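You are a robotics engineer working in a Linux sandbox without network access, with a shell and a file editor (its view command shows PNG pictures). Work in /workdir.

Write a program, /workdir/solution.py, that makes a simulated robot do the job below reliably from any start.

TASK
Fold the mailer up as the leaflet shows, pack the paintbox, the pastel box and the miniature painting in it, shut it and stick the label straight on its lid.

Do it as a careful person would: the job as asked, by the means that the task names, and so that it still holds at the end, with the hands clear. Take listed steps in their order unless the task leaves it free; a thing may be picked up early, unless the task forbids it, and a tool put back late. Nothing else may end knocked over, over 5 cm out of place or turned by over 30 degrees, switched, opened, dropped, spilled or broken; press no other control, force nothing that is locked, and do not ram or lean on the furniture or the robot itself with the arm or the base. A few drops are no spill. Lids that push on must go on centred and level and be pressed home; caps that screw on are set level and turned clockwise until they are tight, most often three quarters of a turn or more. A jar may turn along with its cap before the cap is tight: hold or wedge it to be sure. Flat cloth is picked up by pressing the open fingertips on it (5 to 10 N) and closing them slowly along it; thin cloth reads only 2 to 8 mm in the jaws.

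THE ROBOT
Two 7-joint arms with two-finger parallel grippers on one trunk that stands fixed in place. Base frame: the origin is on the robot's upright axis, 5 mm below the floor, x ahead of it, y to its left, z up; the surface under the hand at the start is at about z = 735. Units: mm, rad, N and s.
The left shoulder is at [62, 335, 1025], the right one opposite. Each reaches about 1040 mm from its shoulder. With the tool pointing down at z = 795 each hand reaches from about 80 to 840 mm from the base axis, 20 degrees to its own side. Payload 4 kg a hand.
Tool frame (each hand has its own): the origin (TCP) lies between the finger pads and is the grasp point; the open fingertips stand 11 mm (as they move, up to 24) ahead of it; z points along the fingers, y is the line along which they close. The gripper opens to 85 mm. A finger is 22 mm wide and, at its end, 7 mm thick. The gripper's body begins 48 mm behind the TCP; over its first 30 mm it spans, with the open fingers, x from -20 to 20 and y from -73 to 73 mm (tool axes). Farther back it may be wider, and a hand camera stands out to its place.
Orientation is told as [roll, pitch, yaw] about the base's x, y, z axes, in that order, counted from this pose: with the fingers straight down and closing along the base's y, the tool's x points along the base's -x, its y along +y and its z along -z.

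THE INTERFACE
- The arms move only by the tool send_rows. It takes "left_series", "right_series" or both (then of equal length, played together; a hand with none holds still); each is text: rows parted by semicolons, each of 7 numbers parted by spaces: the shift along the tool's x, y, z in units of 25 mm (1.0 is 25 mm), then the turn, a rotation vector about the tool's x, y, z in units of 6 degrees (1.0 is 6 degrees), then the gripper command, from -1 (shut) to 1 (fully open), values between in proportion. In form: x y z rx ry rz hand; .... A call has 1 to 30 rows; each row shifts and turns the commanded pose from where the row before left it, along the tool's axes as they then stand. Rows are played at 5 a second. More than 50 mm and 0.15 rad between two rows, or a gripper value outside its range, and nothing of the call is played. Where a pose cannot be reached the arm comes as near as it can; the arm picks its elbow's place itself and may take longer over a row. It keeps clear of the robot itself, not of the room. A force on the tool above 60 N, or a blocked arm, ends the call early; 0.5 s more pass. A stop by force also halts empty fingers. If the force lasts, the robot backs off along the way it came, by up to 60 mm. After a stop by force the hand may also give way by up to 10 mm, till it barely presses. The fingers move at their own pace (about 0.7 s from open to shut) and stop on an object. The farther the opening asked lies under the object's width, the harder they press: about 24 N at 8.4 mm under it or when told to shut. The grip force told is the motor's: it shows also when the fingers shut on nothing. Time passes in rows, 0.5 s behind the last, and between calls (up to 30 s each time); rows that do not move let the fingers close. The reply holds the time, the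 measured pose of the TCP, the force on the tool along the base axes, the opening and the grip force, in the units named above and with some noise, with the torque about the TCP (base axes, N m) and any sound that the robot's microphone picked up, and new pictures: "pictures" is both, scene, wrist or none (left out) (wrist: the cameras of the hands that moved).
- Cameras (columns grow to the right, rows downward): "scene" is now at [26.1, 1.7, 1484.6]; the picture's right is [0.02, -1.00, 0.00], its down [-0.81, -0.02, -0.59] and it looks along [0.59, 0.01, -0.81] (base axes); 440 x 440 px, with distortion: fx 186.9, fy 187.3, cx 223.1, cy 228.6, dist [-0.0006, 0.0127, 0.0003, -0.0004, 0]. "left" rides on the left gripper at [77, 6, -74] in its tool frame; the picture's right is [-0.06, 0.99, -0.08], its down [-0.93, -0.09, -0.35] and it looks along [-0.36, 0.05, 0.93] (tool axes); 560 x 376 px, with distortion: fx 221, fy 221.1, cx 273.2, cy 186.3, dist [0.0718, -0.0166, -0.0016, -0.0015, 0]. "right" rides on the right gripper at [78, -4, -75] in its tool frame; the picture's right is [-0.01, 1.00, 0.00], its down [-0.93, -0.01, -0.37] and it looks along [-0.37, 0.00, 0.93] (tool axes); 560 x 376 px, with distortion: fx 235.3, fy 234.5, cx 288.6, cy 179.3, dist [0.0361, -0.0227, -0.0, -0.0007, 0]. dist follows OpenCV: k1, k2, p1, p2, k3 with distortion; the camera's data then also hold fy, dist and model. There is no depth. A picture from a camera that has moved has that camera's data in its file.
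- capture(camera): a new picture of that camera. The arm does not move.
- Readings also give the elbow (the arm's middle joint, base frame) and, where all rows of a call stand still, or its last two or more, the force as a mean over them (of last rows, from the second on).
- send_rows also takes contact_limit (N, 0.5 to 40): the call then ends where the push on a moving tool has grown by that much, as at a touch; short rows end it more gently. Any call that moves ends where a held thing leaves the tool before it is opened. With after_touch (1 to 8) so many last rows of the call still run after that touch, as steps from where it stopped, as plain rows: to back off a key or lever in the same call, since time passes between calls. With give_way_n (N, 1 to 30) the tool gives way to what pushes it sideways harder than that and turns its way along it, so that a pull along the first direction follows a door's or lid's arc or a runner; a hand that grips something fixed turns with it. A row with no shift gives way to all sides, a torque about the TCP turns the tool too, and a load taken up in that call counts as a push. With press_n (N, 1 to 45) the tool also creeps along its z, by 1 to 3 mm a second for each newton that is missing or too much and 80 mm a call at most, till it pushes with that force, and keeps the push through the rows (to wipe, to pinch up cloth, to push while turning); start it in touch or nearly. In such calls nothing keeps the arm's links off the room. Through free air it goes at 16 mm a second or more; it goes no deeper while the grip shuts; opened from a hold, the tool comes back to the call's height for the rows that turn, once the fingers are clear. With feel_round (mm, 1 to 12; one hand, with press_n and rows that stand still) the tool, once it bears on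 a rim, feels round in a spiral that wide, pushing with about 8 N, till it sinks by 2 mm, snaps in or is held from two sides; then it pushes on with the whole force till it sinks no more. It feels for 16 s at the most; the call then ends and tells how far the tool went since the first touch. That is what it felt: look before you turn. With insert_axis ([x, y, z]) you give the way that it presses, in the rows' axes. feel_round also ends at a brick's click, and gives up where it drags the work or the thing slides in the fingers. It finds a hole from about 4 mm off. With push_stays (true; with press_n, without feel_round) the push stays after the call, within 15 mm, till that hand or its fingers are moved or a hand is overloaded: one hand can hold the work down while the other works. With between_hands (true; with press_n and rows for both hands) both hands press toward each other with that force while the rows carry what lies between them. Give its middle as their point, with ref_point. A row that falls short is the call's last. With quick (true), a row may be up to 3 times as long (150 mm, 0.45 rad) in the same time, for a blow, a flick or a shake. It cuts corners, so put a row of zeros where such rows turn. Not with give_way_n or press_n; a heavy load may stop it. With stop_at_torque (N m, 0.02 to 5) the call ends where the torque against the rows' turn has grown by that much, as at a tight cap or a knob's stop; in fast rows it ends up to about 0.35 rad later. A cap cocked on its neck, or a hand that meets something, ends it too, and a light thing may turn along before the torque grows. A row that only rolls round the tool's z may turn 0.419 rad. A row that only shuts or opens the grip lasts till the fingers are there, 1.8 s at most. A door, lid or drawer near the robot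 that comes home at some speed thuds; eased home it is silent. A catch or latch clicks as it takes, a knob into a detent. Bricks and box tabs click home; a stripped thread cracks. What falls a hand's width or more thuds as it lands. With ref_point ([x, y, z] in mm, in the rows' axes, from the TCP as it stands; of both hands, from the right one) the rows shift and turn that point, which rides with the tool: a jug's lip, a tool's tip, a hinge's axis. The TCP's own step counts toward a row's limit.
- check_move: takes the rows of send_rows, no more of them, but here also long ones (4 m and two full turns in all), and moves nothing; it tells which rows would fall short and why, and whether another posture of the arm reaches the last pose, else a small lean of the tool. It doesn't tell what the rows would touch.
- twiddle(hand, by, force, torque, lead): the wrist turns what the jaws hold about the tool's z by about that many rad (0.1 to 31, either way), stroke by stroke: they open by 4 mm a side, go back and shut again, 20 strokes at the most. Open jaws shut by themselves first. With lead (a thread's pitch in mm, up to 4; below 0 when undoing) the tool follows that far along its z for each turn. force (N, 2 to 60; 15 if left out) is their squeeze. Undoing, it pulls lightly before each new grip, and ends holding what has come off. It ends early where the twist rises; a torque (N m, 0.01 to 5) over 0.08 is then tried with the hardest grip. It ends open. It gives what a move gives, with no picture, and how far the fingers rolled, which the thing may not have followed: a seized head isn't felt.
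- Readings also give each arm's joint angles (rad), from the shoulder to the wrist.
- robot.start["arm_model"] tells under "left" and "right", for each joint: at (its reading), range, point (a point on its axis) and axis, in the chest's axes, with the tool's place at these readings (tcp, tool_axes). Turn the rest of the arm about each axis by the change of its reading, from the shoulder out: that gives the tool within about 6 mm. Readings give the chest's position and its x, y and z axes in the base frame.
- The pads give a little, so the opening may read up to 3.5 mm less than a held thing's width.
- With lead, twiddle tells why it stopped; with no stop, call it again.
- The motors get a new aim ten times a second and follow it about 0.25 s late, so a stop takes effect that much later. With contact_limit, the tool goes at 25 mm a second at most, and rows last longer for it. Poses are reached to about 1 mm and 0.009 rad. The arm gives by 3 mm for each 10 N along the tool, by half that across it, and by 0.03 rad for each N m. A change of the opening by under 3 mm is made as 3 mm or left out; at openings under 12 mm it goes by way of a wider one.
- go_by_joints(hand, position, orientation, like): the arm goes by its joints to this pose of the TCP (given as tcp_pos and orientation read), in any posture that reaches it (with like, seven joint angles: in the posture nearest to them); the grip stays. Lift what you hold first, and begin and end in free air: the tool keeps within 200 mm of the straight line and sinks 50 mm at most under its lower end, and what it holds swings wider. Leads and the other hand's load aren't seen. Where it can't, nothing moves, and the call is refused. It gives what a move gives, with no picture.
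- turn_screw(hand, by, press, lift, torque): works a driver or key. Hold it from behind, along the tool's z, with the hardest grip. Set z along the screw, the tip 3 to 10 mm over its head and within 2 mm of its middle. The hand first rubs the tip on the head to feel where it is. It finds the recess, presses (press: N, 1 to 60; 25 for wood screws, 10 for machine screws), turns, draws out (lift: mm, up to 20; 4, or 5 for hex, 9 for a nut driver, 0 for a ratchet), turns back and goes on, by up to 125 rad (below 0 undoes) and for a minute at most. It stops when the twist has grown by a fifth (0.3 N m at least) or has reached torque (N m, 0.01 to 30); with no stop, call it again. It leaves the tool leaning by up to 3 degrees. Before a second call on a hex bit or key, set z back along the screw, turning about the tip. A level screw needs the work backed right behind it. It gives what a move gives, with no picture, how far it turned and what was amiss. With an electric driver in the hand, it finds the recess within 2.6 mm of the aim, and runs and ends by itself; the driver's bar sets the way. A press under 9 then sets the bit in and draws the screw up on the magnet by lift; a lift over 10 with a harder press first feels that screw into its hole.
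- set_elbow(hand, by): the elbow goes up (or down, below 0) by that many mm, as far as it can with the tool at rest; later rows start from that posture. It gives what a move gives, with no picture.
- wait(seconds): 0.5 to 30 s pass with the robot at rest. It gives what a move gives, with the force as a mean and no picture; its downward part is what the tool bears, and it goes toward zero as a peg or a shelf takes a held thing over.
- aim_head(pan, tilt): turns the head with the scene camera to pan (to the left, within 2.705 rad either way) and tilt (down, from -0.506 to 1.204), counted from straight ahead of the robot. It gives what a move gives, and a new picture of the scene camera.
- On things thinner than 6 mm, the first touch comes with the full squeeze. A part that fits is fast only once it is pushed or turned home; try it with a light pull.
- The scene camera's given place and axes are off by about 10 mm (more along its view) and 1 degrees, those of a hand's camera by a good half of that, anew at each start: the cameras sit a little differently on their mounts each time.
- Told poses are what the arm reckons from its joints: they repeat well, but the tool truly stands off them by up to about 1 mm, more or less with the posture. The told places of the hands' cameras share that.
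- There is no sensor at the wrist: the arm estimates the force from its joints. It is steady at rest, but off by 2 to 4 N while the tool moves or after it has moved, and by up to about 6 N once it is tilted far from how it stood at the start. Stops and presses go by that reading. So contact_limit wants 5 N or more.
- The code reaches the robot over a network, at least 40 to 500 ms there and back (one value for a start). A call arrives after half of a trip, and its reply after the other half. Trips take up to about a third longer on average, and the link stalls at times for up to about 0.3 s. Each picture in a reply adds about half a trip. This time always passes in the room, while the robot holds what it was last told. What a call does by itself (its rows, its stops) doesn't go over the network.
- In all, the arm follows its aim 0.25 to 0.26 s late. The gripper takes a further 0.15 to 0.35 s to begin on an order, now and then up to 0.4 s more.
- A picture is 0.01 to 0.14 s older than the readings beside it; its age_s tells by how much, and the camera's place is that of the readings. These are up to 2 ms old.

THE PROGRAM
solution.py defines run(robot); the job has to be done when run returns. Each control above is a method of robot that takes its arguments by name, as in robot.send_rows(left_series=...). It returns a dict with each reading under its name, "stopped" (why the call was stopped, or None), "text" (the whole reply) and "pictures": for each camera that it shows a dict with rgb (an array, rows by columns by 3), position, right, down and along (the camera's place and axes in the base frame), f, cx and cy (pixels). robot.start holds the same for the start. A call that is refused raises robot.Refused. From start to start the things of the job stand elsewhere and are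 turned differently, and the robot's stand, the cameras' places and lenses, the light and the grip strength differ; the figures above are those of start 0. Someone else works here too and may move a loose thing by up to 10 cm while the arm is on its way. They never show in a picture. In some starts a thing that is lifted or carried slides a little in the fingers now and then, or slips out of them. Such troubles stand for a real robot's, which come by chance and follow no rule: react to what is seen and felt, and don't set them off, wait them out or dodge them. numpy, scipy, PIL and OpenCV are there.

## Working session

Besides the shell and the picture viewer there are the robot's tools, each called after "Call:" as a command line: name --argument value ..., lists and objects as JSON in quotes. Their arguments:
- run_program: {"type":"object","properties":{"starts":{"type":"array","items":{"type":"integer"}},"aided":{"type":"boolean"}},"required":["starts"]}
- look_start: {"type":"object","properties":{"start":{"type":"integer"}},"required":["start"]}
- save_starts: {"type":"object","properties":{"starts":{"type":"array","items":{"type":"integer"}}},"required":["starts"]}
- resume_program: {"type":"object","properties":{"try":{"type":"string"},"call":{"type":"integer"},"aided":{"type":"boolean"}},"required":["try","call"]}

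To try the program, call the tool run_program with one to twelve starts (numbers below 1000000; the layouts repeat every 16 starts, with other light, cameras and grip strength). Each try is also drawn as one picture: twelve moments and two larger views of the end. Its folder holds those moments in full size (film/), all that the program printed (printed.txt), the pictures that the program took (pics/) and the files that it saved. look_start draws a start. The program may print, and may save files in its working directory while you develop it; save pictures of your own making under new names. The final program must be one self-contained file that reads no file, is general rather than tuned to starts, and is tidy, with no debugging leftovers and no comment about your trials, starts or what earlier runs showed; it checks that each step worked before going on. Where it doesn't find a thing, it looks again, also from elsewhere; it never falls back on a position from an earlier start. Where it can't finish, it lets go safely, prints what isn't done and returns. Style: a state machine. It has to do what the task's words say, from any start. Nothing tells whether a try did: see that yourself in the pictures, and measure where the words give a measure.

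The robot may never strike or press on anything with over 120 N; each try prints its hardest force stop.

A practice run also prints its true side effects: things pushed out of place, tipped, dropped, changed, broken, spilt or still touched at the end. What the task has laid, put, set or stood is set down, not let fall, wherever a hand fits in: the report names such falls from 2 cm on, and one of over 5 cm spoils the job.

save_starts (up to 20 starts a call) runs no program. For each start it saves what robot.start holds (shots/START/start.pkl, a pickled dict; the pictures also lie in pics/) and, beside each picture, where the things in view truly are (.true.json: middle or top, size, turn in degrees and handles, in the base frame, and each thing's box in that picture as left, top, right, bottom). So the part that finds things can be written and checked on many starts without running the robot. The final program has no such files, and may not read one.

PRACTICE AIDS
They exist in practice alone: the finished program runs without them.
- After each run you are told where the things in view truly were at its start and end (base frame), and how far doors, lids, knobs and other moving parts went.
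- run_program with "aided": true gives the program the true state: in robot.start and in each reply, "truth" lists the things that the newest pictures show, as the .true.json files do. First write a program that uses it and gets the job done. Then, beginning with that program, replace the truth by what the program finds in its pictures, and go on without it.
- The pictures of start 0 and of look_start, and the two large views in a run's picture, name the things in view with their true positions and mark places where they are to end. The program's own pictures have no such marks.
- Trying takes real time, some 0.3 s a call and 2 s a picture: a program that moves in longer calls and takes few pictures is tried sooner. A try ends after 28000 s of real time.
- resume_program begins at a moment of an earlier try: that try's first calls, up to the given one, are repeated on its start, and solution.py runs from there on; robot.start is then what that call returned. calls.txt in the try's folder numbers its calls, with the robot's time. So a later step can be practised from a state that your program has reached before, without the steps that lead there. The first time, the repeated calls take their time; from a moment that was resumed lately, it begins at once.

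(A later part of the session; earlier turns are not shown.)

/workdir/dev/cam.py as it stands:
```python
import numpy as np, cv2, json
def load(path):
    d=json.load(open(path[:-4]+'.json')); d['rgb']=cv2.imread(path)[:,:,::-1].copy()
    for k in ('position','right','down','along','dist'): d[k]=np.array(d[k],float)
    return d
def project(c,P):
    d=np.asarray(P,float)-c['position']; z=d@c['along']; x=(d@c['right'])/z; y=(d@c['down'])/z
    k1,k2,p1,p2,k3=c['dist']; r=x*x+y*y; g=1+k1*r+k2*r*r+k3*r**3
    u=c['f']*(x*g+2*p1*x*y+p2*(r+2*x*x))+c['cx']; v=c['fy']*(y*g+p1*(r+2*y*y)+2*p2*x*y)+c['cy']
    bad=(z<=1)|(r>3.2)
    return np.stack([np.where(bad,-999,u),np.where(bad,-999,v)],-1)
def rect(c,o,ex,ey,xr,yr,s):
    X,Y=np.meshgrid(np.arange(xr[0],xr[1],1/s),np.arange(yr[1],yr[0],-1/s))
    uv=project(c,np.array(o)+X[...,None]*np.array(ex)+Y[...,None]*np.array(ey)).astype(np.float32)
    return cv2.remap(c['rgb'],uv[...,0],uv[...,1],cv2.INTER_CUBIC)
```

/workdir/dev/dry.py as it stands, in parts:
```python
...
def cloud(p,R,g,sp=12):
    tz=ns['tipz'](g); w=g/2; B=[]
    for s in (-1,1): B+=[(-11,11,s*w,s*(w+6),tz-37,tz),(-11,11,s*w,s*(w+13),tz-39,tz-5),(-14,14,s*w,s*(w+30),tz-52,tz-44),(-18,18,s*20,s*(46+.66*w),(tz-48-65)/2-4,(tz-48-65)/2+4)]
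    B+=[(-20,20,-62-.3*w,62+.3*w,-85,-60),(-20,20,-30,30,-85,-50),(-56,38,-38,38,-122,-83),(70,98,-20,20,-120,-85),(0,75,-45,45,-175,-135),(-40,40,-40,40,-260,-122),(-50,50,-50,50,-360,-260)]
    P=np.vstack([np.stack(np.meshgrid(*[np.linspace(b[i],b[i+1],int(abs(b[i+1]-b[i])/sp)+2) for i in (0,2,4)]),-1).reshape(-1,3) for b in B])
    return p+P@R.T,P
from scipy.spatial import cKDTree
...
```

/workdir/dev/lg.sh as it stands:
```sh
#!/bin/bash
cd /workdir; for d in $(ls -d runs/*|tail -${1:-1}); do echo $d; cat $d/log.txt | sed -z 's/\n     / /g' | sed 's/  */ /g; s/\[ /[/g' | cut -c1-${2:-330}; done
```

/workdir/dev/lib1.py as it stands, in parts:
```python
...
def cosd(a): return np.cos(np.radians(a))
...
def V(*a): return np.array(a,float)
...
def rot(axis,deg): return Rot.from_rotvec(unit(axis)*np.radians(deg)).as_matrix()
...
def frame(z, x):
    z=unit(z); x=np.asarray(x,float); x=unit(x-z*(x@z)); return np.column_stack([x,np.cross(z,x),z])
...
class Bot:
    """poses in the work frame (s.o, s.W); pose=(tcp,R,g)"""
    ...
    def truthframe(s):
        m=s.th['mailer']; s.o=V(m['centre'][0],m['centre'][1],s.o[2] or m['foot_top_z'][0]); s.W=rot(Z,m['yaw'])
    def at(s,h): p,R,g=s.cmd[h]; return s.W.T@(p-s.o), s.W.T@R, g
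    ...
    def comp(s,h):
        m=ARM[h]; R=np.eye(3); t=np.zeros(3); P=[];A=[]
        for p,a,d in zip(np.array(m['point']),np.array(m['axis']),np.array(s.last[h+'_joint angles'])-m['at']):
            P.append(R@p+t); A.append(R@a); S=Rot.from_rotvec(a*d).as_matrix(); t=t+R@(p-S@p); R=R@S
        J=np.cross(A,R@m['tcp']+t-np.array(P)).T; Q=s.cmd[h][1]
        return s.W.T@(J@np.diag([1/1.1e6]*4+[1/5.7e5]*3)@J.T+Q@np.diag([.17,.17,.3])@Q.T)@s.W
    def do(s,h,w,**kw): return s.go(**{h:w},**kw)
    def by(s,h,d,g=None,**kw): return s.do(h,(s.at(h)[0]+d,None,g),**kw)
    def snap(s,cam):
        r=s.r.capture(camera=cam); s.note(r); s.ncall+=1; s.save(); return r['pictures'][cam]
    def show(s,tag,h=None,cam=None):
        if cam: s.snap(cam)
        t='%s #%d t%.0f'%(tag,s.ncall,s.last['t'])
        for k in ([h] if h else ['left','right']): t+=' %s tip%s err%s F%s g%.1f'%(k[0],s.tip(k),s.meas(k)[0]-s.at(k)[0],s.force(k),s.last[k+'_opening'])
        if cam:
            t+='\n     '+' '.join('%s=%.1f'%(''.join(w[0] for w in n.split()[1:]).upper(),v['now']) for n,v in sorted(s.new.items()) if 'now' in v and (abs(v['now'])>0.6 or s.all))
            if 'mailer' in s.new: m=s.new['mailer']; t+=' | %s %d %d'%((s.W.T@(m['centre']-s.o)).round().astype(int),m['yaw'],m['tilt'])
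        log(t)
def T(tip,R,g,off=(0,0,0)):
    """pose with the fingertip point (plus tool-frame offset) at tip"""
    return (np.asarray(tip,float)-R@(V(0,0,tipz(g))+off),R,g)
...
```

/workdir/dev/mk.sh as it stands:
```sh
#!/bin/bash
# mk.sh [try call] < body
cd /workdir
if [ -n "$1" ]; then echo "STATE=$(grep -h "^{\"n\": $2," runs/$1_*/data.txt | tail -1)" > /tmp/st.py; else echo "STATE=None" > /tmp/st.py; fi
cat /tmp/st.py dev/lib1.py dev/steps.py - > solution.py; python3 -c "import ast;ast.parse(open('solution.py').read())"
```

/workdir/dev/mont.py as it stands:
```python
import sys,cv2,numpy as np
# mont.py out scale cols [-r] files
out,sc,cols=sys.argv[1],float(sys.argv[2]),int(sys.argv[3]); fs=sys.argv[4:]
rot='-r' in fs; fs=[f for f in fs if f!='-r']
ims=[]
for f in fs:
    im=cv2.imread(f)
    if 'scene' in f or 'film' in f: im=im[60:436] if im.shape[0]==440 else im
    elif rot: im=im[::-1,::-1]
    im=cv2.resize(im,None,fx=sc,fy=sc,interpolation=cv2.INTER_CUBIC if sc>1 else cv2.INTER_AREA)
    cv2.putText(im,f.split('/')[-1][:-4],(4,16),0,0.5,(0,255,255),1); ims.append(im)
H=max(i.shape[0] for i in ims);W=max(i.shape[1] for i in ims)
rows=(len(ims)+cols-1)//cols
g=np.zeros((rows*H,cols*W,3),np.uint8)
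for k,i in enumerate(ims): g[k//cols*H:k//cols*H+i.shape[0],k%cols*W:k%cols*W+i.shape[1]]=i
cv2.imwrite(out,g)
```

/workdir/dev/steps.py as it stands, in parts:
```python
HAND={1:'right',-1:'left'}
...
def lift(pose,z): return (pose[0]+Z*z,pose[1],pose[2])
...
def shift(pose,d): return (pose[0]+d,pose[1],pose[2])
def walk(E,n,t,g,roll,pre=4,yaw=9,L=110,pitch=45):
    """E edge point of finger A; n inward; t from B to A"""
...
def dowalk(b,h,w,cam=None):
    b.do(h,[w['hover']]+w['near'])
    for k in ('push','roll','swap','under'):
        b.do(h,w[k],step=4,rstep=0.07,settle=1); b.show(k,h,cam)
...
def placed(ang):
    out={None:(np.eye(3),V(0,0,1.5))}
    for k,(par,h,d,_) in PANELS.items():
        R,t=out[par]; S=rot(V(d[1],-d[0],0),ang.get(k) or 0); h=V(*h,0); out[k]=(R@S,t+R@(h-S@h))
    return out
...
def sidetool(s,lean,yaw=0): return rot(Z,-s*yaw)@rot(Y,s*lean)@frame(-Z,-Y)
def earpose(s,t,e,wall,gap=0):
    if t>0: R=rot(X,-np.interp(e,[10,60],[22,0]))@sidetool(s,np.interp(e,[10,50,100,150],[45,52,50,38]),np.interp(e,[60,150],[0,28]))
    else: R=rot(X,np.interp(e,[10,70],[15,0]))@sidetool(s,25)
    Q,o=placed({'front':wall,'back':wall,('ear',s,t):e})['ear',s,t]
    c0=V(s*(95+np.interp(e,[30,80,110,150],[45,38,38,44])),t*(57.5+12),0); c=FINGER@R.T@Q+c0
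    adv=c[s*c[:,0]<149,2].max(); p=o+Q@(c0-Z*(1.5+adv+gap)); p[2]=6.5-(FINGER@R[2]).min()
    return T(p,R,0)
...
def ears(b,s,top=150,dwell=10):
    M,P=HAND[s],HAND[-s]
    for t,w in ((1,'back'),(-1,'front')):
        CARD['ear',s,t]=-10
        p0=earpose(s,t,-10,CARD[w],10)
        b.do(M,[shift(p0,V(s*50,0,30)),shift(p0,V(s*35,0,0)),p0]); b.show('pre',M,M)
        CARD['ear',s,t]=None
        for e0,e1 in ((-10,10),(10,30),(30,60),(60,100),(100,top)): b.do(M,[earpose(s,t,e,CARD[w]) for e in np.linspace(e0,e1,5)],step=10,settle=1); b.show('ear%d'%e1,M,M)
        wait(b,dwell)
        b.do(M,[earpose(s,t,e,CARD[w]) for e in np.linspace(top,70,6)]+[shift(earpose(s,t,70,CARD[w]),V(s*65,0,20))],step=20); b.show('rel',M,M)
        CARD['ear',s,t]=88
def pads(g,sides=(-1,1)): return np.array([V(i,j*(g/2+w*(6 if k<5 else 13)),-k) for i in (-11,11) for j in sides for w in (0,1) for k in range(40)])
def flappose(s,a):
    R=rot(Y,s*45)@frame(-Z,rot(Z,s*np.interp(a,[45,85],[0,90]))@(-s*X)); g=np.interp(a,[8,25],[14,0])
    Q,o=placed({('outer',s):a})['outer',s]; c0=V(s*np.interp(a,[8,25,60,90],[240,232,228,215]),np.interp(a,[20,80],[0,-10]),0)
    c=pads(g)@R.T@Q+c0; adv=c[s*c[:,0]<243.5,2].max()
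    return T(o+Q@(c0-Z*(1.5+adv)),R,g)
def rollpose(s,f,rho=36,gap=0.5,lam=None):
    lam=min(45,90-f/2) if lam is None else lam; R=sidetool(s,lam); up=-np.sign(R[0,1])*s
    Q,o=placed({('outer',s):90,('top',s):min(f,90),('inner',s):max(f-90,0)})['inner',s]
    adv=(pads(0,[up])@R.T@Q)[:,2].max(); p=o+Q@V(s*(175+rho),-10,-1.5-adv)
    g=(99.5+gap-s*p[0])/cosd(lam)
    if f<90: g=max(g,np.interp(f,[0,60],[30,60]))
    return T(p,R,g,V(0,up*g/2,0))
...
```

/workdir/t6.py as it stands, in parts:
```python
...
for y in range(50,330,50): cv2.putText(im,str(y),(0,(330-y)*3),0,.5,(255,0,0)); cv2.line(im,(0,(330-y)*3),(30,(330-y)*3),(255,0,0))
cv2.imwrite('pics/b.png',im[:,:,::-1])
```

Call:
resume_program --try "033_start15" --call 148 --aided true

```text
start 15: the program ran to its end; ended at 304 s after 19 calls; force stops 0; side effects: art box is still touched; art box right inner is still touched; picture: runs/035_start15/film.png
truly, at the start (base frame, mm): mailer middle [397.0, -26.0, 728.0], turned -89.0 degrees; paintbox middle [585.0, 221.0, 734.0], turned -107.0 degrees; mailer inside top [401.0, -26.0, 729.0], turned -89.0 degrees; pastel box middle [474.0, 366.0, 734.0], turned -70.0 degrees; miniature painting middle [643.0, 422.0, 735.0], turned 37.0 degrees; label middle [447.0, -392.0, 801.0], turned -101.0 degrees; mailer left inner wall middle [394.0, 183.0, 728.0], turned to 0.0 degrees (shut 90.0, open 0.0); leaflet middle [837.0, 313.0, 859.0], turned -89.0 degrees; mailer left lid wing middle [579.0, 90.0, 728.0], turned to 0.0 degrees (shut 90.0, open 0.0); mailer left back ear middle [486.0, 96.0, 728.0], turned to 0.0 degrees (shut 90.0, open 0.0); mailer left wall top middle [394.0, 146.0, 728.0], turned to 0.0 degrees (shut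 90.0, open 0.0); mailer back wall middle [490.0, -25.0, 728.0], turned to -0.0 degrees (shut 90.0, open 0.0); mailer right back ear middle [490.0, -145.0, 728.0], turned to 0.0 degrees (shut 90.0, open 0.0); mailer right outer wall middle [399.0, -160.0, 728.0], turned to -0.0 degrees (shut 90.0, open 0.0); mailer left outer wall middle [395.0, 107.0, 728.0], turned to -0.0 degrees (shut 90.0, open 0.0); mailer lid middle [581.0, -23.0, 728.0], turned to -0.0 degrees (shut 90.0, open 0.0)
truly, at the end (base frame, mm): mailer middle [492.0, -17.0, 728.0], turned -86.0 degrees; paintbox middle [585.0, 221.0, 734.0], turned -107.0 degrees; mailer inside top [496.0, -17.0, 729.0], turned -86.0 degrees; pastel box middle [474.0, 366.0, 734.0], turned -70.0 degrees; miniature painting middle [643.0, 422.0, 735.0], turned 37.0 degrees; label middle [447.0, -392.0, 801.0], turned -101.0 degrees; mailer right outer wall middle [499.0, -116.0, 763.0], turned to 89.3 degrees (shut 90.0, open 0.0); mailer right inner wall middle [498.0, -103.0, 767.0], turned to 103.2 degrees (shut 90.0, open 0.0); mailer right front ear middle [463.0, -115.0, 764.0], turned to 89.4 degrees (shut 90.0, open 0.0); mailer right wall top middle [499.0, -113.0, 799.0], turned to 66.2 degrees (shut 90.0, open 0.0); mailer right back ear middle [535.0, -110.0, 764.0], turned to 89.4 degrees (shut 90.0, open 0.0); mailer front wall middle [431.0, -21.0, 762.0], turned to 82.8 degrees (shut 90.0, open 0.0); mailer left front ear middle [418.0, 98.0, 760.0], turned to -10.3 degrees (shut 90.0, open 0.0); mailer left outer wall middle [484.0, 116.0, 728.0], turned to 0.0 degrees (shut 90.0, open 0.0); mailer back wall middle [554.0, -13.0, 763.0], turned to 82.4 degrees (shut 90.0, open 0.0); mailer right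 lid wing middle [574.0, -125.0, 852.0], turned to 0.0 degrees (shut 90.0, open 0.0)
truly, parts that move: mailer left inner wall turns from 90 (shut) to 0 (open) degrees: 0 at the start, 0 to 0 on the way, 0 at the end; mailer left lid wing turns from 90 (shut) to 0 (open) degrees: 0 at the start, 0 to 0 on the way, 0 at the end; mailer left back ear turns from 90 (shut) to 0 (open) degrees: 0 at the start, -8.4 to 0 on the way, -8.4 at the end; mailer left wall top turns from 90 (shut) to 0 (open) degrees: 0 at the start, 0 to 0 on the way, 0 at the end; mailer back wall turns from 90 (shut) to 0 (open) degrees: -0 at the start, -0 to 82.4 on the way, 82.4 at the end; mailer right back ear turns from 90 (shut) to 0 (open) degrees: 0 at the start, 0 to 90.5 on the way, 89.4 at the end; mailer right outer wall turns from 90 (shut) to 0 (open) degrees: -0 at the start, -0 to 90.4 on the way, 89.3 at the end; mailer left outer wall turns from 90 (shut) to 0 (open) degrees: -0 at the start, -0 to 0.1 on the way, 0 at the end
```

```bash
cd /workdir && dev/lg.sh | sed 's/LBE=-8.4//; s/LFE=-10.[34]//'
```

```text
runs/035_start15
now #149 t282 r tip[95.2 -9.6 35.2] err[0. 0. 0.] F[-2.6 -0.2 -0.2] g12.2 BW=81.8 FW=82.8   RBE=89.9 RFE=89.6 RIW=112.2 ROW=90.1 RWT=67.8 | [1 0 2] -86 0
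None
tilt #151 t285 r tip[95.9 25.4 35.3] err[0.8 0.4 0.3] F[0.6 1.5 -0.5] g12.9 BW=82.0 FW=82.8  RBE=90.5 RFE=90.5 RIW=112.3 ROW=90.4 RWT=64.4 | [2 16 2] -82 0
down #153 t288 r tip[95.8 25.4 20.3] err[0.7 0.5 0.3] F[-0.2 2.3 1.7] g12.2 BW=82.4 FW=82.8   RBE=90.2 RFE=90.5 RIW=111.0 ROW=90.4 RWT=67.6 | [1 16 2] -82 0
down #155 t290 r tip[95.9 25.4 14.1] err[0.8 0.5 0.1] F[-0.1 1.9 2.2] g12.2 BW=82.4 FW=82.8   RBE=89.6 RFE=89.9 RIW=110.7 ROW=90.0 RWT=68.2 | [1 16 2] -82 0
down #157 t292 r tip[96.1 25.5 11. ] err[1. 0.5 1. ] F[-0.2 1.1 3.2] g12.2 BW=82.4 FW=82.8   RBE=89.6 RFE=89.6 RIW=110.7 ROW=90.0 RWT=68.4 | [1 16 2] -82 0
down #159 t294 r tip[95.6 25.5 10.5] err[0.6 0.6 4.5] F[0.9 -0.5 10.7] g12.2 BW=82.4 FW=82.8   RBE=89.8 RFE=89.7 RIW=110.0 ROW=90.1 RWT=69.0 | [1 16 2] -82 0
down #161 t296 r tip[95.3 25.5 10.1] err[0.3 0.6 8.2] F[2.4 -2.2 19.1] g12.2 BW=82.4 FW=82.8   RBE=90.1 RFE=89.8 RIW=110.1 ROW=90.2 RWT=68.8 | [1 16 2] -82 0
up #163 t299 r tip[95.8 25.3 11.2] err[0.7 0.4 -0.8] F[-0.1 1.3 0.1] g12.2 BW=82.4 FW=82.8   RBE=89.6 RFE=89.8 RIW=110.1 ROW=90.1 RWT=68.8 | [1 16 2] -82 0
pinch #165 t301 r tip[95.8 25.3 11.2] err[0.7 0.4 -0.8] F[-0.1 1.2 0.4] g9.1 BW=82.4 FW=82.8  RBE=89.6 RFE=89.6 RIW=111.3 ROW=90.0 RWT=68.7 | [1 22 2] -86 0
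open #167 t303 r tip[95.3 25.2 12.2] err[0.2 0.5 -0.5] F[-0.7 1.4 0.3] g30.8 BW=82.4 FW=82.8  RBE=89.4 RFE=89.4 RIW=103.2 ROW=89.3 RWT=66.2 | [1 22 2] -86 0
```

```bash
cd /workdir && cat > /tmp/r.py <<'E'
import sys,json; sys.path.insert(0,'dev')
from cam import *
S=json.loads(open('runs/031_start15/data.txt').readlines()[8]); o=np.array(S['o']); W=np.array(S['W']); print(S['n'],o)
a=rect(load('runs/031_start15/pics/119_right.png'),o+[0,0,3],W[:,0],W[:,1],(70,190),(-65,65),6)
b=rect(load('runs/031_start15/pics/125_right.png'),o+[0,0,3],W[:,0],W[:,1],(160,260),(-69,61),6)
im=np.hstack([a,b])[:,:,::-1].copy()
for x in range(70,190,10): cv2.putText(im,'|%d'%x,((x-70)*6-2,12),0,.4,(0,0,255))
for x in range(160,260,10): cv2.putText(im,'|%d'%x,(720+(x-160)*6-2,12),0,.4,(0,0,255))
cv2.imwrite('pics/b.png',im)
E
python3 /tmp/r.py; python3 dev/mont.py pics/c.png 1.2 2 $(ls runs/035_start15/pics/*.png | tail -4 | sed -n '1p;4p')
```

```text
90 [471.         -18.         726.08326728]
```

View /workdir/pics/b.png

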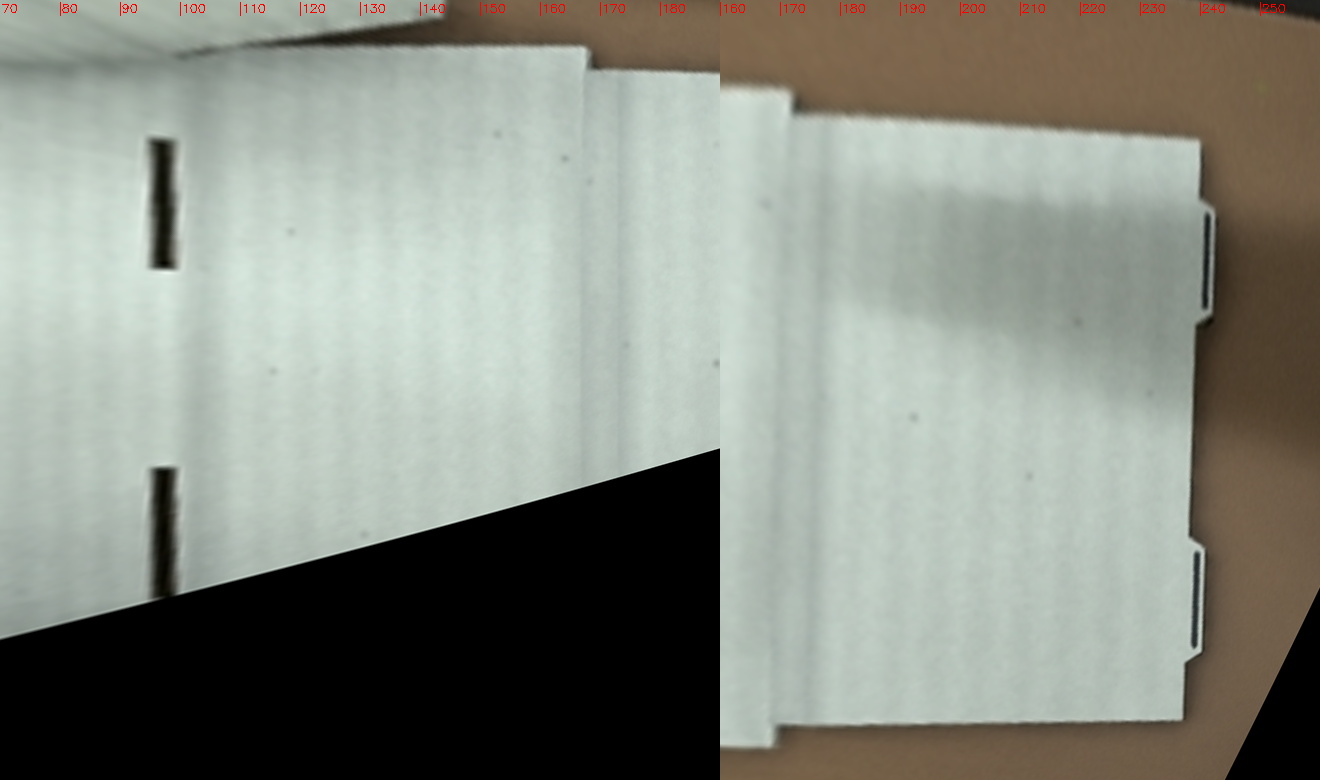

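View /workdir/pics/c.png

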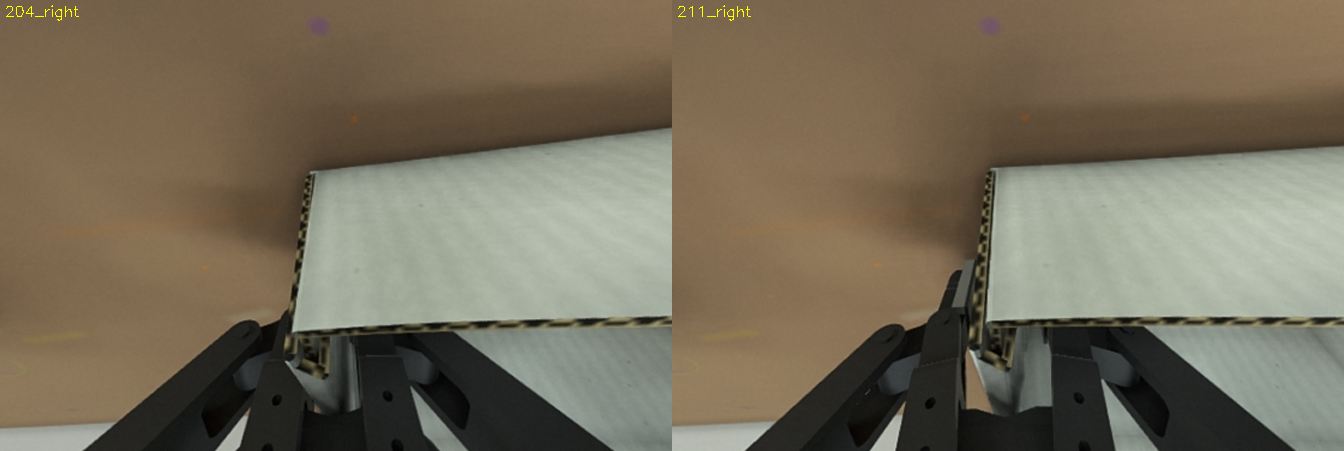

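```bash
cd /workdir && dev/mk.sh 035 165 <<'E'
def run(robot):
    b=Bot(robot); s=1; M,P=HAND[s],HAND[-s]
    for i in range(6):
        b.by(M,b.comp(M)@V(0,0,-10),step=2,settle=2); b.show('down',M,M)
    b.by(M,b.comp(M)@V(0,0,60),step=5,settle=1); b.show('up',M,M)
    b.do(M,(None,None,30),settle=3); b.show('open',M,M)
E
python3 dev/dry.py | grep -v "'l'\|ear"
```

```text
 t 14.799999999999992
left min [-0.16  1.02 -0.79  1.98  0.98  0.17  1.85] max [-0.16  1.02 -0.79  1.98  0.98  0.17  1.85]
right min [-0.19  1.37 -1.42  2.03  1.8   1.41  1.29] max [-0.19  1.42 -1.36  2.06  1.88  1.42  1.34]
hand-hand (52, 180) body-table (17, 166)
```

Call:
resume_program --try "035_start15" --call 165 --aided true

```text
start 15: the program ran to its end; ended at 321 s after 16 calls; force stops 0; side effects: art box is still touched; picture: runs/036_start15/film.png
truly, at the start (base frame, mm): mailer middle [397.0, -26.0, 728.0], turned -89.0 degrees; paintbox middle [585.0, 221.0, 734.0], turned -107.0 degrees; mailer inside top [401.0, -26.0, 729.0], turned -89.0 degrees; pastel box middle [474.0, 366.0, 734.0], turned -70.0 degrees; miniature painting middle [643.0, 422.0, 735.0], turned 37.0 degrees; label middle [447.0, -392.0, 801.0], turned -101.0 degrees; mailer left inner wall middle [394.0, 183.0, 728.0], turned to 0.0 degrees (shut 90.0, open 0.0); leaflet middle [837.0, 313.0, 859.0], turned -89.0 degrees; mailer left lid wing middle [579.0, 90.0, 728.0], turned to 0.0 degrees (shut 90.0, open 0.0); mailer left back ear middle [486.0, 96.0, 728.0], turned to 0.0 degrees (shut 90.0, open 0.0); mailer left wall top middle [394.0, 146.0, 728.0], turned to 0.0 degrees (shut 90.0, open 0.0); mailer back wall middle [490.0, -25.0, 728.0], turned to -0.0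 degrees (shut 90.0, open 0.0); mailer right back ear middle [490.0, -145.0, 728.0], turned to 0.0 degrees (shut 90.0, open 0.0); mailer right outer wall middle [399.0, -160.0, 728.0], turned to -0.0 degrees (shut 90.0, open 0.0); mailer left outer wall middle [395.0, 107.0, 728.0], turned to -0.0 degrees (shut 90.0, open 0.0); mailer lid middle [581.0, -23.0, 728.0], turned to -0.0 degrees (shut 90.0, open 0.0)
truly, at the end (base frame, mm): mailer middle [493.0, -16.0, 728.0], turned -86.0 degrees; paintbox middle [585.0, 221.0, 734.0], turned -107.0 degrees; mailer inside top [497.0, -16.0, 729.0], turned -86.0 degrees; pastel box middle [474.0, 366.0, 734.0], turned -70.0 degrees; miniature painting middle [643.0, 422.0, 735.0], turned 37.0 degrees; label middle [447.0, -392.0, 801.0], turned -101.0 degrees; mailer right inner wall middle [500.0, -108.0, 763.0], turned to 87.5 degrees (shut 90.0, open 0.0); mailer right outer wall middle [500.0, -115.0, 763.0], turned to 89.6 degrees (shut 90.0, open 0.0); mailer right front ear middle [467.0, -114.0, 762.0], turned to 89.5 degrees (shut 90.0, open 0.0); mailer right wall top middle [500.0, -111.0, 798.0], turned to 91.9 degrees (shut 90.0, open 0.0); mailer right back ear middle [533.0, -109.0, 762.0], turned to 89.5 degrees (shut 90.0, open 0.0); mailer front wall middle [434.0, -21.0, 762.0], turned to 87.7 degrees (shut 90.0, open 0.0); mailer left front ear middle [421.0, 99.0, 761.0], turned to -10.3 degrees (shut 90.0, open 0.0); mailer left outer wall middle [483.0, 117.0, 728.0], turned to 0.4 degrees (shut 90.0, open 0.0); mailer back wall middle [552.0, -12.0, 763.0], turned to 87.7 degrees (shut 90.0, open 0.0); mailer right lid wing middle [564.0, -125.0, 853.0], turned to 0.0 degrees (shut 90.0, open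 0.0)
truly, parts that move: mailer left inner wall turns from 90 (shut) to 0 (open) degrees: 0 at the start, 0 to 0 on the way, 0 at the end; mailer left lid wing turns from 90 (shut) to 0 (open) degrees: 0 at the start, 0 to 0 on the way, 0 at the end; mailer left back ear turns from 90 (shut) to 0 (open) degrees: 0 at the start, -8.4 to 0 on the way, -8.4 at the end; mailer left wall top turns from 90 (shut) to 0 (open) degrees: 0 at the start, 0 to 0 on the way, 0 at the end; mailer back wall turns from 90 (shut) to 0 (open) degrees: -0 at the start, -0 to 87.7 on the way, 87.7 at the end; mailer right back ear turns from 90 (shut) to 0 (open) degrees: 0 at the start, 0 to 90.5 on the way, 89.5 at the end; mailer right outer wall turns from 90 (shut) to 0 (open) degrees: -0 at the start, -0 to 90.4 on the way, 89.6 at the end; mailer left outer wall turns from 90 (shut) to 0 (open) degrees: -0 at the start, -0 to 1.1 on the way, 0.4 at the end
```

```bash
cd /workdir && dev/lg.sh | sed 's/LBE=-8.4//; s/LFE=-10.[34]//'
```

```text
runs/036_start15
down #167 t303 r tip[95.5 25.4 11.3] err[-0.2 1.7 4.5] F[-0.1 1.4 9. ] g9.1 BW=82.4 FW=82.8  RBE=89.6 RFE=89.6 RIW=111.3 ROW=90.0 RWT=68.7 | [1 23 2] -86 0
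down #169 t305 r tip[95.5 25.4 11.2] err[-0.9 2.8 9.7] F[1.1 3. 17.9] g9.1 BW=82.4 FW=82.8  RBE=89.6 RFE=89.6 RIW=110.6 ROW=90.0 RWT=69.4 | [1 23 2] -86 0
down #171 t307 r tip[95.9 25.8 10.5] err[-1.2 4.5 14.1] F[0.2 4. 26.7] g9.1 BW=82.6 FW=82.8  RBE=89.6 RFE=89.6 RIW=107.5 ROW=90.0 RWT=72.6 | [1 22 2] -86 0
down #173 t309 r tip[95.5 25.6 9.7] err[-2.3 5.5 18.6] F[-0.5 4.8 33.9] g9.1 BW=83.0 FW=83.0  RBE=89.5 RFE=89.5 RIW=102.4 ROW=89.9 RWT=77.8 | [1 22 2] -86 0
 # 174 ['heard: click, click']
down #175 t311 r tip[95.6 25.7 9. ] err[-2.9 6.9 23.1] F[-0.5 5.4 42.7] g9.1 BW=83.5 FW=83.5  RBE=89.5 RFE=89.5 RIW=95.7 ROW=89.7 RWT=84.7 | [1 22 2] -86 0
down #177 t313 r tip[95.8 25.4 7.6] err[-3.4 7.9 27.1] F[1.2 6.1 50.7] g9.1 BW=87.0 FW=87.1  RBE=89.5 RFE=89.5 RIW=87.9 ROW=89.6 RWT=92.5 | [1 22 2] -86 0
up #179 t317 r tip[95.3 25.3 12.2] err[-0.1 0.2 0.2] F[-0.3 1.4 -1.2] g9.5 BW=87.3 FW=87.4  LOW=1.1 RBE=89.5 RFE=89.5 RIW=87.4 ROW=89.6 RWT=93.0 | [1 22 4] -86 1
open #181 t320 r tip[94.5 25.4 12.9] err[-0.5 0.7 0.3] F[-0.5 1. -0.7] g29.6 BW=87.6 FW=87.7  RBE=89.5 RFE=89.5 RIW=87.5 ROW=89.6 RWT=91.9 | [0 23 2] -86 0
```

```bash
cd /workdir; python3 - <<'E'
s=open('/workdir/dev/steps.py').read()
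a=s.index('def rollpose')
s=s[:a]+'''def rolltool(s,lam,tilt): return rot(Y,s*lam)@rot(X,tilt)@frame(-Z,-Y)
def rollpose(s,f,rho=36,gap=0.5):
    lam=min(45,90-f/2); u=np.clip(f/140,0,1); R=rolltool(s,lam,26*u); up=-np.sign(R[0,1])*s
    Q,o=placed({('outer',s):90,('top',s):min(f,70),('inner',s):max(f-70,0)})['inner',s]
    adv=(pads(0,[up])@R.T@Q)[:,2].max(); p=o+Q@V(s*(175+rho),-10+30*u,-1.5-adv)
    g=(99.5+gap-s*p[0])/cosd(lam)
    if f<90: g=max(g,np.interp(f,[0,60],[30,60]))
    return T(p,R,g,V(0,up*g/2,0))
def side(b,s):
    M,P=HAND[s],HAND[-s]
    w=walk(V(s*243.5,8,0),-s*X,Y,14,30,yaw=14,pre=3.5,L=145)
    b.do(M,[T(V(s*250,0,80),sidetool(s,20,-45),0),w['hover']])
    CARD['outer',s]=None
    dowalk(b,M,w)
    for a0,a1 in ((8,25),(25,90)): b.do(M,[flappose(s,a) for a in np.linspace(a0,a1,9)],step=14,settle=1); b.show('flap%d'%a1,M,M)
    for a0,a1 in ((0,90),(90,166)): b.do(M,[rollpose(s,a) for a in np.linspace(a0,a1,12)],step=8,settle=2); b.show('roll%d'%a1,M,M)
    p=T(V(s*95,20,18),rolltool(s,0,26),18)
    b.do(M,p,step=5,settle=1); b.show('down',M,M)
    b.do(M,(None,None,4),settle=3); b.show('pinch',M,M); p=b.at(M)
    for F in (35,50,60,35): b.do(M,shift(p,b.comp(M)@V(0,0,-F)-Z*4),step=2,settle=2); b.show('press',M,M)
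    CARD.update({('outer',s):90,('top',s):90,('inner',s):90})
'''
s=s.replace("for e0,e1 in ((-10,10),(10,30),(30,60),(60,100),(100,top)): b.do(M,[earpose(s,t,e,CARD[w]) for e in np.linspace(e0,e1,5)]","for e0,e1 in ((-10,top),): b.do(M,[earpose(s,t,e,CARD[w]) for e in np.linspace(e0,e1,20)]")
open('/workdir/dev/steps.py','w').write(s)
E
dev/mk.sh 036 177 <<'E'
def run(robot):
    b=Bot(robot); s=-1; M,P=HAND[s],HAND[-s]
    CARD.update({'front':87.5,'back':87.5,('ear',1,1):90,('ear',1,-1):90,('outer',1):90,('top',1):90,('inner',1):90})
    b.by(P,b.comp(P)@V(0,0,22),step=5,settle=1); b.show('hold',P)
    b.do(M,[lift(b.at(M),30),shift(b.at(M),V(s*40,-10,105)),T(V(s*200,-20,110),sidetool(s,40),0),T(V(s*230,60,80),sidetool(s,45),0)],step=25)
    b.snap(M); b.truthframe()
    ears(b,s,156); side(b,s)
E
python3 dev/dry.py | grep -v "'r'\|outer"
```

```text
   # 188 ['left hand out of reach row 3 6 0.02 [-0.3  0.7 -0.6  2.5 -0.1 -0.3  3. ]']
 t 25.999999999999982
left min [-0.97  0.69 -1.37  1.37 -0.06 -0.42  1.85] max [-0.01  1.55 -0.28  2.53  1.37  1.13  3.05]
right min [-0.19  1.4  -1.38  2.05  1.85  1.41  1.29] max [-0.19  1.42 -1.37  2.06  1.87  1.41  1.3 ]
hand-hand (58, 178) body-table (16, 183)
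near (178, 'l', 'front') (8.0, [38.0, 10.0, -83.0])
near (178, 'l', ('ear', -1, -1)) (6.1, [38.0, 38.0, -83.0])
near (181, 'l', ('ear', -1, 1)) (8.0, [11.0, 13.0, 19.0])
near (183, 'l', ('wing', -1)) (0.6, [-56.0, -38.0, -83.0])
near (183, 'l', ('ear', -1, -1)) (7.1, [38.0, 38.0, -83.0])
near (186, 'l', ('wing', -1)) (0.6, [-56.0, -38.0, -83.0])
```

```bash
cd /workdir && python3 - <<'E'
s=open('/workdir/dev/steps.py').read()
s=s.replace("else: R=rot(X,np.interp(e,[10,70],[15,0]))@sidetool(s,25)","else: R=rot(X,np.interp(e,[10,70],[10,0]))@sidetool(s,np.interp(e,[0,80],[0,25]),np.interp(e,[0,80],[-20,0]))")
s=s.replace("[45,52,50,38]),np.interp(e,[60,150],[0,28]))","[45,52,50,40]),np.interp(e,[50,150],[0,36]))")
open('/workdir/dev/steps.py','w').write(s)
E
cat > /tmp/body.py <<'E'
def run(robot):
    b=Bot(robot); s=-1; M,P=HAND[s],HAND[-s]
    CARD.update({'front':87.5,'back':87.5,('ear',1,1):90,('ear',1,-1):90,('outer',1):90,('top',1):90,('inner',1):90})
    b.by(P,b.comp(P)@V(0,0,22),step=5,settle=1); b.show('hold',P)
    b.do(M,[lift(b.at(M),30),shift(b.at(M),V(s*40,-10,105)),T(V(s*200,-20,110),sidetool(s,40),0),T(V(s*230,60,80),sidetool(s,45),0)],step=25)
    b.snap(M); b.truthframe()
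    ears(b,s,156); side(b,s)
E
dev/mk.sh 036 177 < /tmp/body.py; python3 dev/dry.py | grep -v "'r'\|outer"
```

```text
 t 94.40000000000045
left min [-0.98  0.65 -1.37  1.37 -1.13 -0.69  0.35] max [1.13 1.55 0.73 2.53 1.44 1.24 3.05]
right min [-0.19  1.4  -1.38  2.05  1.85  1.41  1.29] max [-0.19  1.42 -1.37  2.06  1.87  1.41  1.3 ]
hand-hand (58, 178) body-table (16, 183)
near (178, 'l', 'front') (8.0, [38.0, 10.0, -83.0])
near (178, 'l', ('ear', -1, -1)) (6.1, [38.0, 38.0, -83.0])
near (181, 'l', ('ear', -1, 1)) (8.0, [11.0, 13.0, 19.0])
near (183, 'l', ('ear', -1, -1)) (0.0, [38.0, 38.0, -83.0])
near (186, 'l', ('ear', -1, -1)) (0.0, [38.0, 38.0, -83.0])
near (190, 'l', 'front') (6.6, [-18.0, -46.0, -40.0])
near (205, 'l', ('ear', -1, -1)) (0.1, [11.0, 30.0, 19.0])
near (205, 'l', ('ear', -1, 1)) (1.2, [2.0, 31.0, 18.0])
near (207, 'l', ('ear', -1, -1)) (3.1, [11.0, 32.0, 14.0])
near (207, 'l', ('ear', -1, 1)) (0.0, [11.0, 25.0, 21.0])
near (209, 'l', ('ear', -1, -1)) (5.1, [11.0, 10.0, -10.0])
near (209, 'l', ('ear', -1, 1)) (2.1, [11.0, 10.0, 24.0])
near (211, 'l', ('ear', -1, -1)) (0.0, [11.0, 2.0, -13.0])
near (211, 'l', ('ear', -1, 1)) (0.0, [-11.0, 2.0, -13.0])
near (213, 'l', ('ear', -1, -1)) (0.0, [11.0, 2.0, -13.0])
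near (213, 'l', ('ear', -1, 1)) (0.0, [-11.0, 2.0, -13.0])
near (213, 'l', 'front') (7.0, [38.0, -5.0, -83.0])
near (215, 'l', 'front') (2.0, [28.0, -38.0, -83.0])
near (215, 'l', ('ear', -1, -1)) (0.0, [2.0, -2.0, -13.0])
near (215, 'l', ('ear', -1, 1)) (0.0, [-11.0, -2.0, -13.0])
near (217, 'l', 'front') (0.0, [28.0, -38.0, -83.0])
near (217, 'l', ('ear', -1, -1)) (0.0, [2.0, -5.0, -13.0])
near (217, 'l', ('ear', -1, 1)) (0.0, [-11.0, -5.0, -13.0])
near (219, 'l', 'front') (0.0, [28.0, -38.0, -83.0])
near (219, 'l', ('ear', -1, -1)) (0.0, [-2.0, -5.0, -13.0])
near (219, 'l', ('ear', -1, 1)) (0.0, [-11.0, -5.0, -13.0])
```

```bash
cd /workdir && python3 - <<'E'
s=open('/workdir/dev/dry.py').read()
s=s.replace("    return p+P@R.T,P","    P=P[~((P[:,2]<-82)&(P[:,2]>-134)&(P[:,0]>-41)&(P[:,0]<41)&(np.hypot(P[:,0],P[:,1])>42)&((P[:,2]<-86)|(abs(P[:,0])>20)))&~((P[:,0]<-41)&(abs(P[:,1])>22)&(P[:,2]>-125))]\n    return p+P@R.T,P")
open('/workdir/dev/dry.py','w').write(s)
E
python3 dev/dry.py | grep -v "'r'\|outer" | head -9
```

```text
 t 94.40000000000045
left min [-0.98  0.65 -1.37  1.37 -1.13 -0.69  0.35] max [1.13 1.55 0.73 2.53 1.44 1.24 3.05]
right min [-0.19  1.4  -1.38  2.05  1.85  1.41  1.29] max [-0.19  1.42 -1.37  2.06  1.87  1.41  1.3 ]
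hand-hand (58, 178) body-table (16, 183)
near (178, 'l', 'front') (8.0, [38.0, 10.0, -83.0])
near (178, 'l', ('ear', -1, -1)) (7.2, [38.0, 14.0, -83.0])
near (181, 'l', ('ear', -1, 1)) (8.0, [11.0, 13.0, 19.0])
near (183, 'l', ('ear', -1, -1)) (0.6, [20.0, 62.0, -81.0])
near (186, 'l', ('ear', -1, -1)) (1.9, [20.0, 62.0, -85.0])
```

Call:
resume_program --try "036_start15" --call 177 --aided true

```text
start 15: the program ran to its end; ended at 417 s after 43 calls; force stops 0; side effects: art box left back ear is still touched; art box right side is still touched; art box right roll is still touched; art box right inner is still touched; picture: runs/037_start15/film.png
truly, at the start (base frame, mm): mailer middle [397.0, -26.0, 728.0], turned -89.0 degrees; paintbox middle [585.0, 221.0, 734.0], turned -107.0 degrees; mailer inside top [401.0, -26.0, 729.0], turned -89.0 degrees; pastel box middle [474.0, 366.0, 734.0], turned -70.0 degrees; miniature painting middle [643.0, 422.0, 735.0], turned 37.0 degrees; label middle [447.0, -392.0, 801.0], turned -101.0 degrees; mailer left inner wall middle [394.0, 183.0, 728.0], turned to 0.0 degrees (shut 90.0, open 0.0); leaflet middle [837.0, 313.0, 859.0], turned -89.0 degrees; mailer left lid wing middle [579.0, 90.0, 728.0], turned to 0.0 degrees (shut 90.0, open 0.0); mailer left back ear middle [486.0, 96.0, 728.0], turned to 0.0 degrees (shut 90.0, open 0.0); mailer left wall top middle [394.0, 146.0, 728.0], turned to 0.0 degrees (shut 90.0, open 0.0); mailer back wall middle [490.0, -25.0, 728.0], turned to -0.0 degrees (shut 90.0, open 0.0); mailer right back ear middle [490.0, -145.0, 728.0], turned to 0.0 degrees (shut 90.0, open 0.0); mailer right outer wall middle [399.0, -160.0, 728.0], turned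 to -0.0 degrees (shut 90.0, open 0.0); mailer left outer wall middle [395.0, 107.0, 728.0], turned to -0.0 degrees (shut 90.0, open 0.0); mailer lid middle [581.0, -23.0, 728.0], turned to -0.0 degrees (shut 90.0, open 0.0)
truly, at the end (base frame, mm): mailer middle [490.0, -16.0, 728.0], turned -85.0 degrees; paintbox middle [585.0, 221.0, 734.0], turned -107.0 degrees; mailer inside top [493.0, -16.0, 729.0], turned -85.0 degrees; pastel box middle [474.0, 366.0, 734.0], turned -70.0 degrees; miniature painting middle [643.0, 422.0, 735.0], turned 37.0 degrees; label middle [447.0, -392.0, 801.0], turned -101.0 degrees; mailer right inner wall middle [497.0, -108.0, 763.0], turned to 86.7 degrees (shut 90.0, open 0.0); mailer right outer wall middle [498.0, -114.0, 763.0], turned to 89.8 degrees (shut 90.0, open 0.0); mailer left back ear middle [513.0, 82.0, 761.0], turned to 88.6 degrees (shut 90.0, open 0.0); mailer right front ear middle [465.0, -114.0, 762.0], turned to 89.5 degrees (shut 90.0, open 0.0); mailer right wall top middle [497.0, -111.0, 797.0], turned to 93.7 degrees (shut 90.0, open 0.0); mailer left front ear middle [449.0, 76.0, 762.0], turned to 89.2 degrees (shut 90.0, open 0.0); mailer left outer wall middle [478.0, 117.0, 728.0], turned to 0.0 degrees (shut 90.0, open 0.0); mailer left wall top middle [475.0, 155.0, 728.0], turned to -0.0 degrees (shut 90.0, open 0.0); mailer left lid wing middle [537.0, 101.0, 854.0], turned to 0.0 degrees (shut 90.0, open 0.0); mailer back wall middle [547.0, -11.0, 763.0], turned to 90.1 degrees (shut 90.0, open 0.0)
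truly, parts that move: mailer left inner wall turns from 90 (shut) to 0 (open) degrees: 0 at the start, 0 to 0.3 on the way, 0.3 at the end; mailer left lid wing turns from 90 (shut) to 0 (open) degrees: 0 at the start, 0 to 0 on the way, 0 at the end; mailer left back ear turns from 90 (shut) to 0 (open) degrees: 0 at the start, -8.4 to 161.3 on the way, 88.6 at the end; mailer left wall top turns from 90 (shut) to 0 (open) degrees: 0 at the start, 0 to 0 on the way, -0 at the end; mailer back wall turns from 90 (shut) to 0 (open) degrees: -0 at the start, -0 to 91.1 on the way, 90.1 at the end; mailer right back ear turns from 90 (shut) to 0 (open) degrees: 0 at the start, 0 to 89.6 on the way, 89.5 at the end; mailer right outer wall turns from 90 (shut) to 0 (open) degrees: -0 at the start, -0 to 90 on the way, 89.8 at the end; mailer left outer wall turns from 90 (shut) to 0 (open) degrees: -0 at the start, -0 to 0.1 on the way, 0 at the end
```

```bash
cd /workdir && dev/lg.sh | sed 's/ R[A-Z][A-Z]=[0-9.]*//g'
```

```text
runs/037_start15
hold #178 t315 r tip[95.5 24.9 8. ] err[-2.1 4.7 15.9] F[-0.4 4.2 29. ] g9.1
pre #182 t322 l tip[-131.9 92.6 32.4] err[3. 3.1 16.3] F[0.7 1.4 -1.6] g0.0 FW=87.4 LBE=-8.4 | [0 0 2] -86 0
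ear156 #184 t328 l tip[-57.1 33.4 29.3] err[2.2 4.1 17.8] F[1.8 -3.5 0. ] g0.0 BW=88.8 LBE=161.2 LFE=-10.3 | [0 0 2] -86 0
rel #187 t342 l tip[-180.9 28. 48.3] err[2.1 3.2 14.4] F[3.8 1.3 -0.4] g0.0 FW=87.8 LBE=95.9 | [0 0 2] -86 0
pre #189 t345 l tip[-131.3 -89.2 22.4] err[2.8 2.7 13.7] F[-1.1 -0. 0.5] g0.0 BW=88.8 FW=87.9 LFE=-10.3 | [0 -1 2] -86 0
ear156 #191 t350 l tip[-57.9 -22.3 26.5] err[2.5 3.8 17.2] F[-0.5 0.5 -3.1] g0.0 BW=88.8 FW=88.5 LBE=95.9 LFE=150.5 | [0 0 2] -86 0
rel #194 t364 l tip[-185.2 -23.1 42.6] err[2.1 2.7 13.6] F[0.3 1. -0.9] g0.0 FW=88.5 LFE=89.2 | [0 -1 2] -86 0
push #197 t373 l tip[-249.5 5.4 13.8] err[3. 3.9 13.4] F[-2.6 0.1 -3. ] g14.1
roll #198 t376 l tip[-248.3 8.1 20.9] err[3.1 4.4 13.6] F[1.6 -3.2 -0.7] g14.1
swap #199 t379 l tip[-250.3 1.9 20.6] err[3. 4.2 13.4] F[1.8 -2.1 -1.1] g14.1
under #200 t384 l tip[-231.4 -0.4 22.5] err[2.7 4.1 13.5] F[0.8 0.7 -0.6] g14.1
flap25 #202 t387 l tip[-224.2 3.2 56.5] err[2.2 3.8 13.7] F[-0.2 -0.2 -2.6] g0.0 BW=88.9 FW=88.6 | [0 -1 2] -86 0
flap90 #204 t392 l tip[-104.3 -7.5 135.2] err[0.4 2.3 16.2] F[-1.3 0.4 -0.1] g0.0 BW=88.9 FW=88.6 LFE=89.2 | [0 -1 2] -86 0
roll90 #206 t397 l tip[-75.7 12.8 73.3] err[1.8 3.3 17.6] F[1.6 -1.2 -0.1] g63.1 FW=88.6 LBE=95.9 LFE=89.2 | [0 -1 2] -86 0
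roll166 #208 t401 l tip[-87.4 23.3 55.7] err[2.3 3. 17.2] F[-0.2 -1.7 -0.6] g19.8 BW=88.9 LBE=95.9 LFE=89.2 | [0 -1 2] -86 0
down #210 t403 l tip[-91.5 23.8 35.5] err[3. 3.5 17.3] F[-0.6 -1. -0.4] g19.4 LBE=95.9 LFE=89.2 | [0 -1 2] -86 0
pinch #212 t405 l tip[-95. 24.7 35.6] err[-0.3 4.4 17.4] F[-1.7 -0.8 -0.2] g3.0 LBE=90.5 LFE=89.2 | [0 -1 2] -86 0
press #214 t409 l tip[-95.2 23.3 23.8] err[4.8 7.9 28.1] F[-1.1 0.4 20.3] g3.4 BW=91.1 LBE=89.8 LFE=89.2 | [0 -1 2] -86 0
press #216 t412 l tip[-95.8 22.4 15.9] err[6.6 9.2 27.9] F[0.9 1.4 19.1] g3.4 BW=91.1 LBE=89.2 LFE=89.2 | [0 -1 2] -86 0
press #218 t414 l tip[-96.2 21.4 11.4] err[7.7 9.7 28.5] F[2.9 2.4 19.5] g3.4 BW=91.1 LBE=88.8 LFE=89.2 | [0 -1 2] -86 0
press #220 t417 l tip[-96.9 19.1 12.1] err[3.2 4.1 16.3] F[3.9 -0. 1.3] g3.0 BW=90.1 LBE=88.6 LFE=89.2 | [-1 -2 2] -85 0
```

```bash
cd /workdir && python3 - <<'E'
import json
for r in ('033','035'):
  for l in open(f'runs/{r}_start15/data.txt'):
    S=json.loads(l); L=S['last']
    if S['n'] in (131,133,135,137,147,150): print(r,S['n'],L['left_force'],L['left_tcp_pos'],[round(v,1) for v in S['cmd']['left'][0]])
E
```

```text
033 131 [1.0, 0.9, 27.1] [456.3, 25.3, 749.8] [452.2, 27.9, 734.3]
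033 133 [-1.0, 1.1, 2.0] [455.8, 26.0, 751.2] [452.2, 27.9, 734.3]
033 135 [-1.1, 0.7, 1.7] [455.7, 25.7, 751.3] [452.2, 27.9, 734.3]
033 137 [-1.0, 0.6, 1.6] [455.8, 25.6, 751.3] [452.2, 27.9, 734.3]
033 147 [-0.5, -1.3, 0.1] [456.0, 25.0, 751.5] [452.2, 27.9, 734.3]
035 150 [-0.4, 0.4, 2.4] [455.8, 25.2, 751.8] [452.2, 27.9, 734.3]
```

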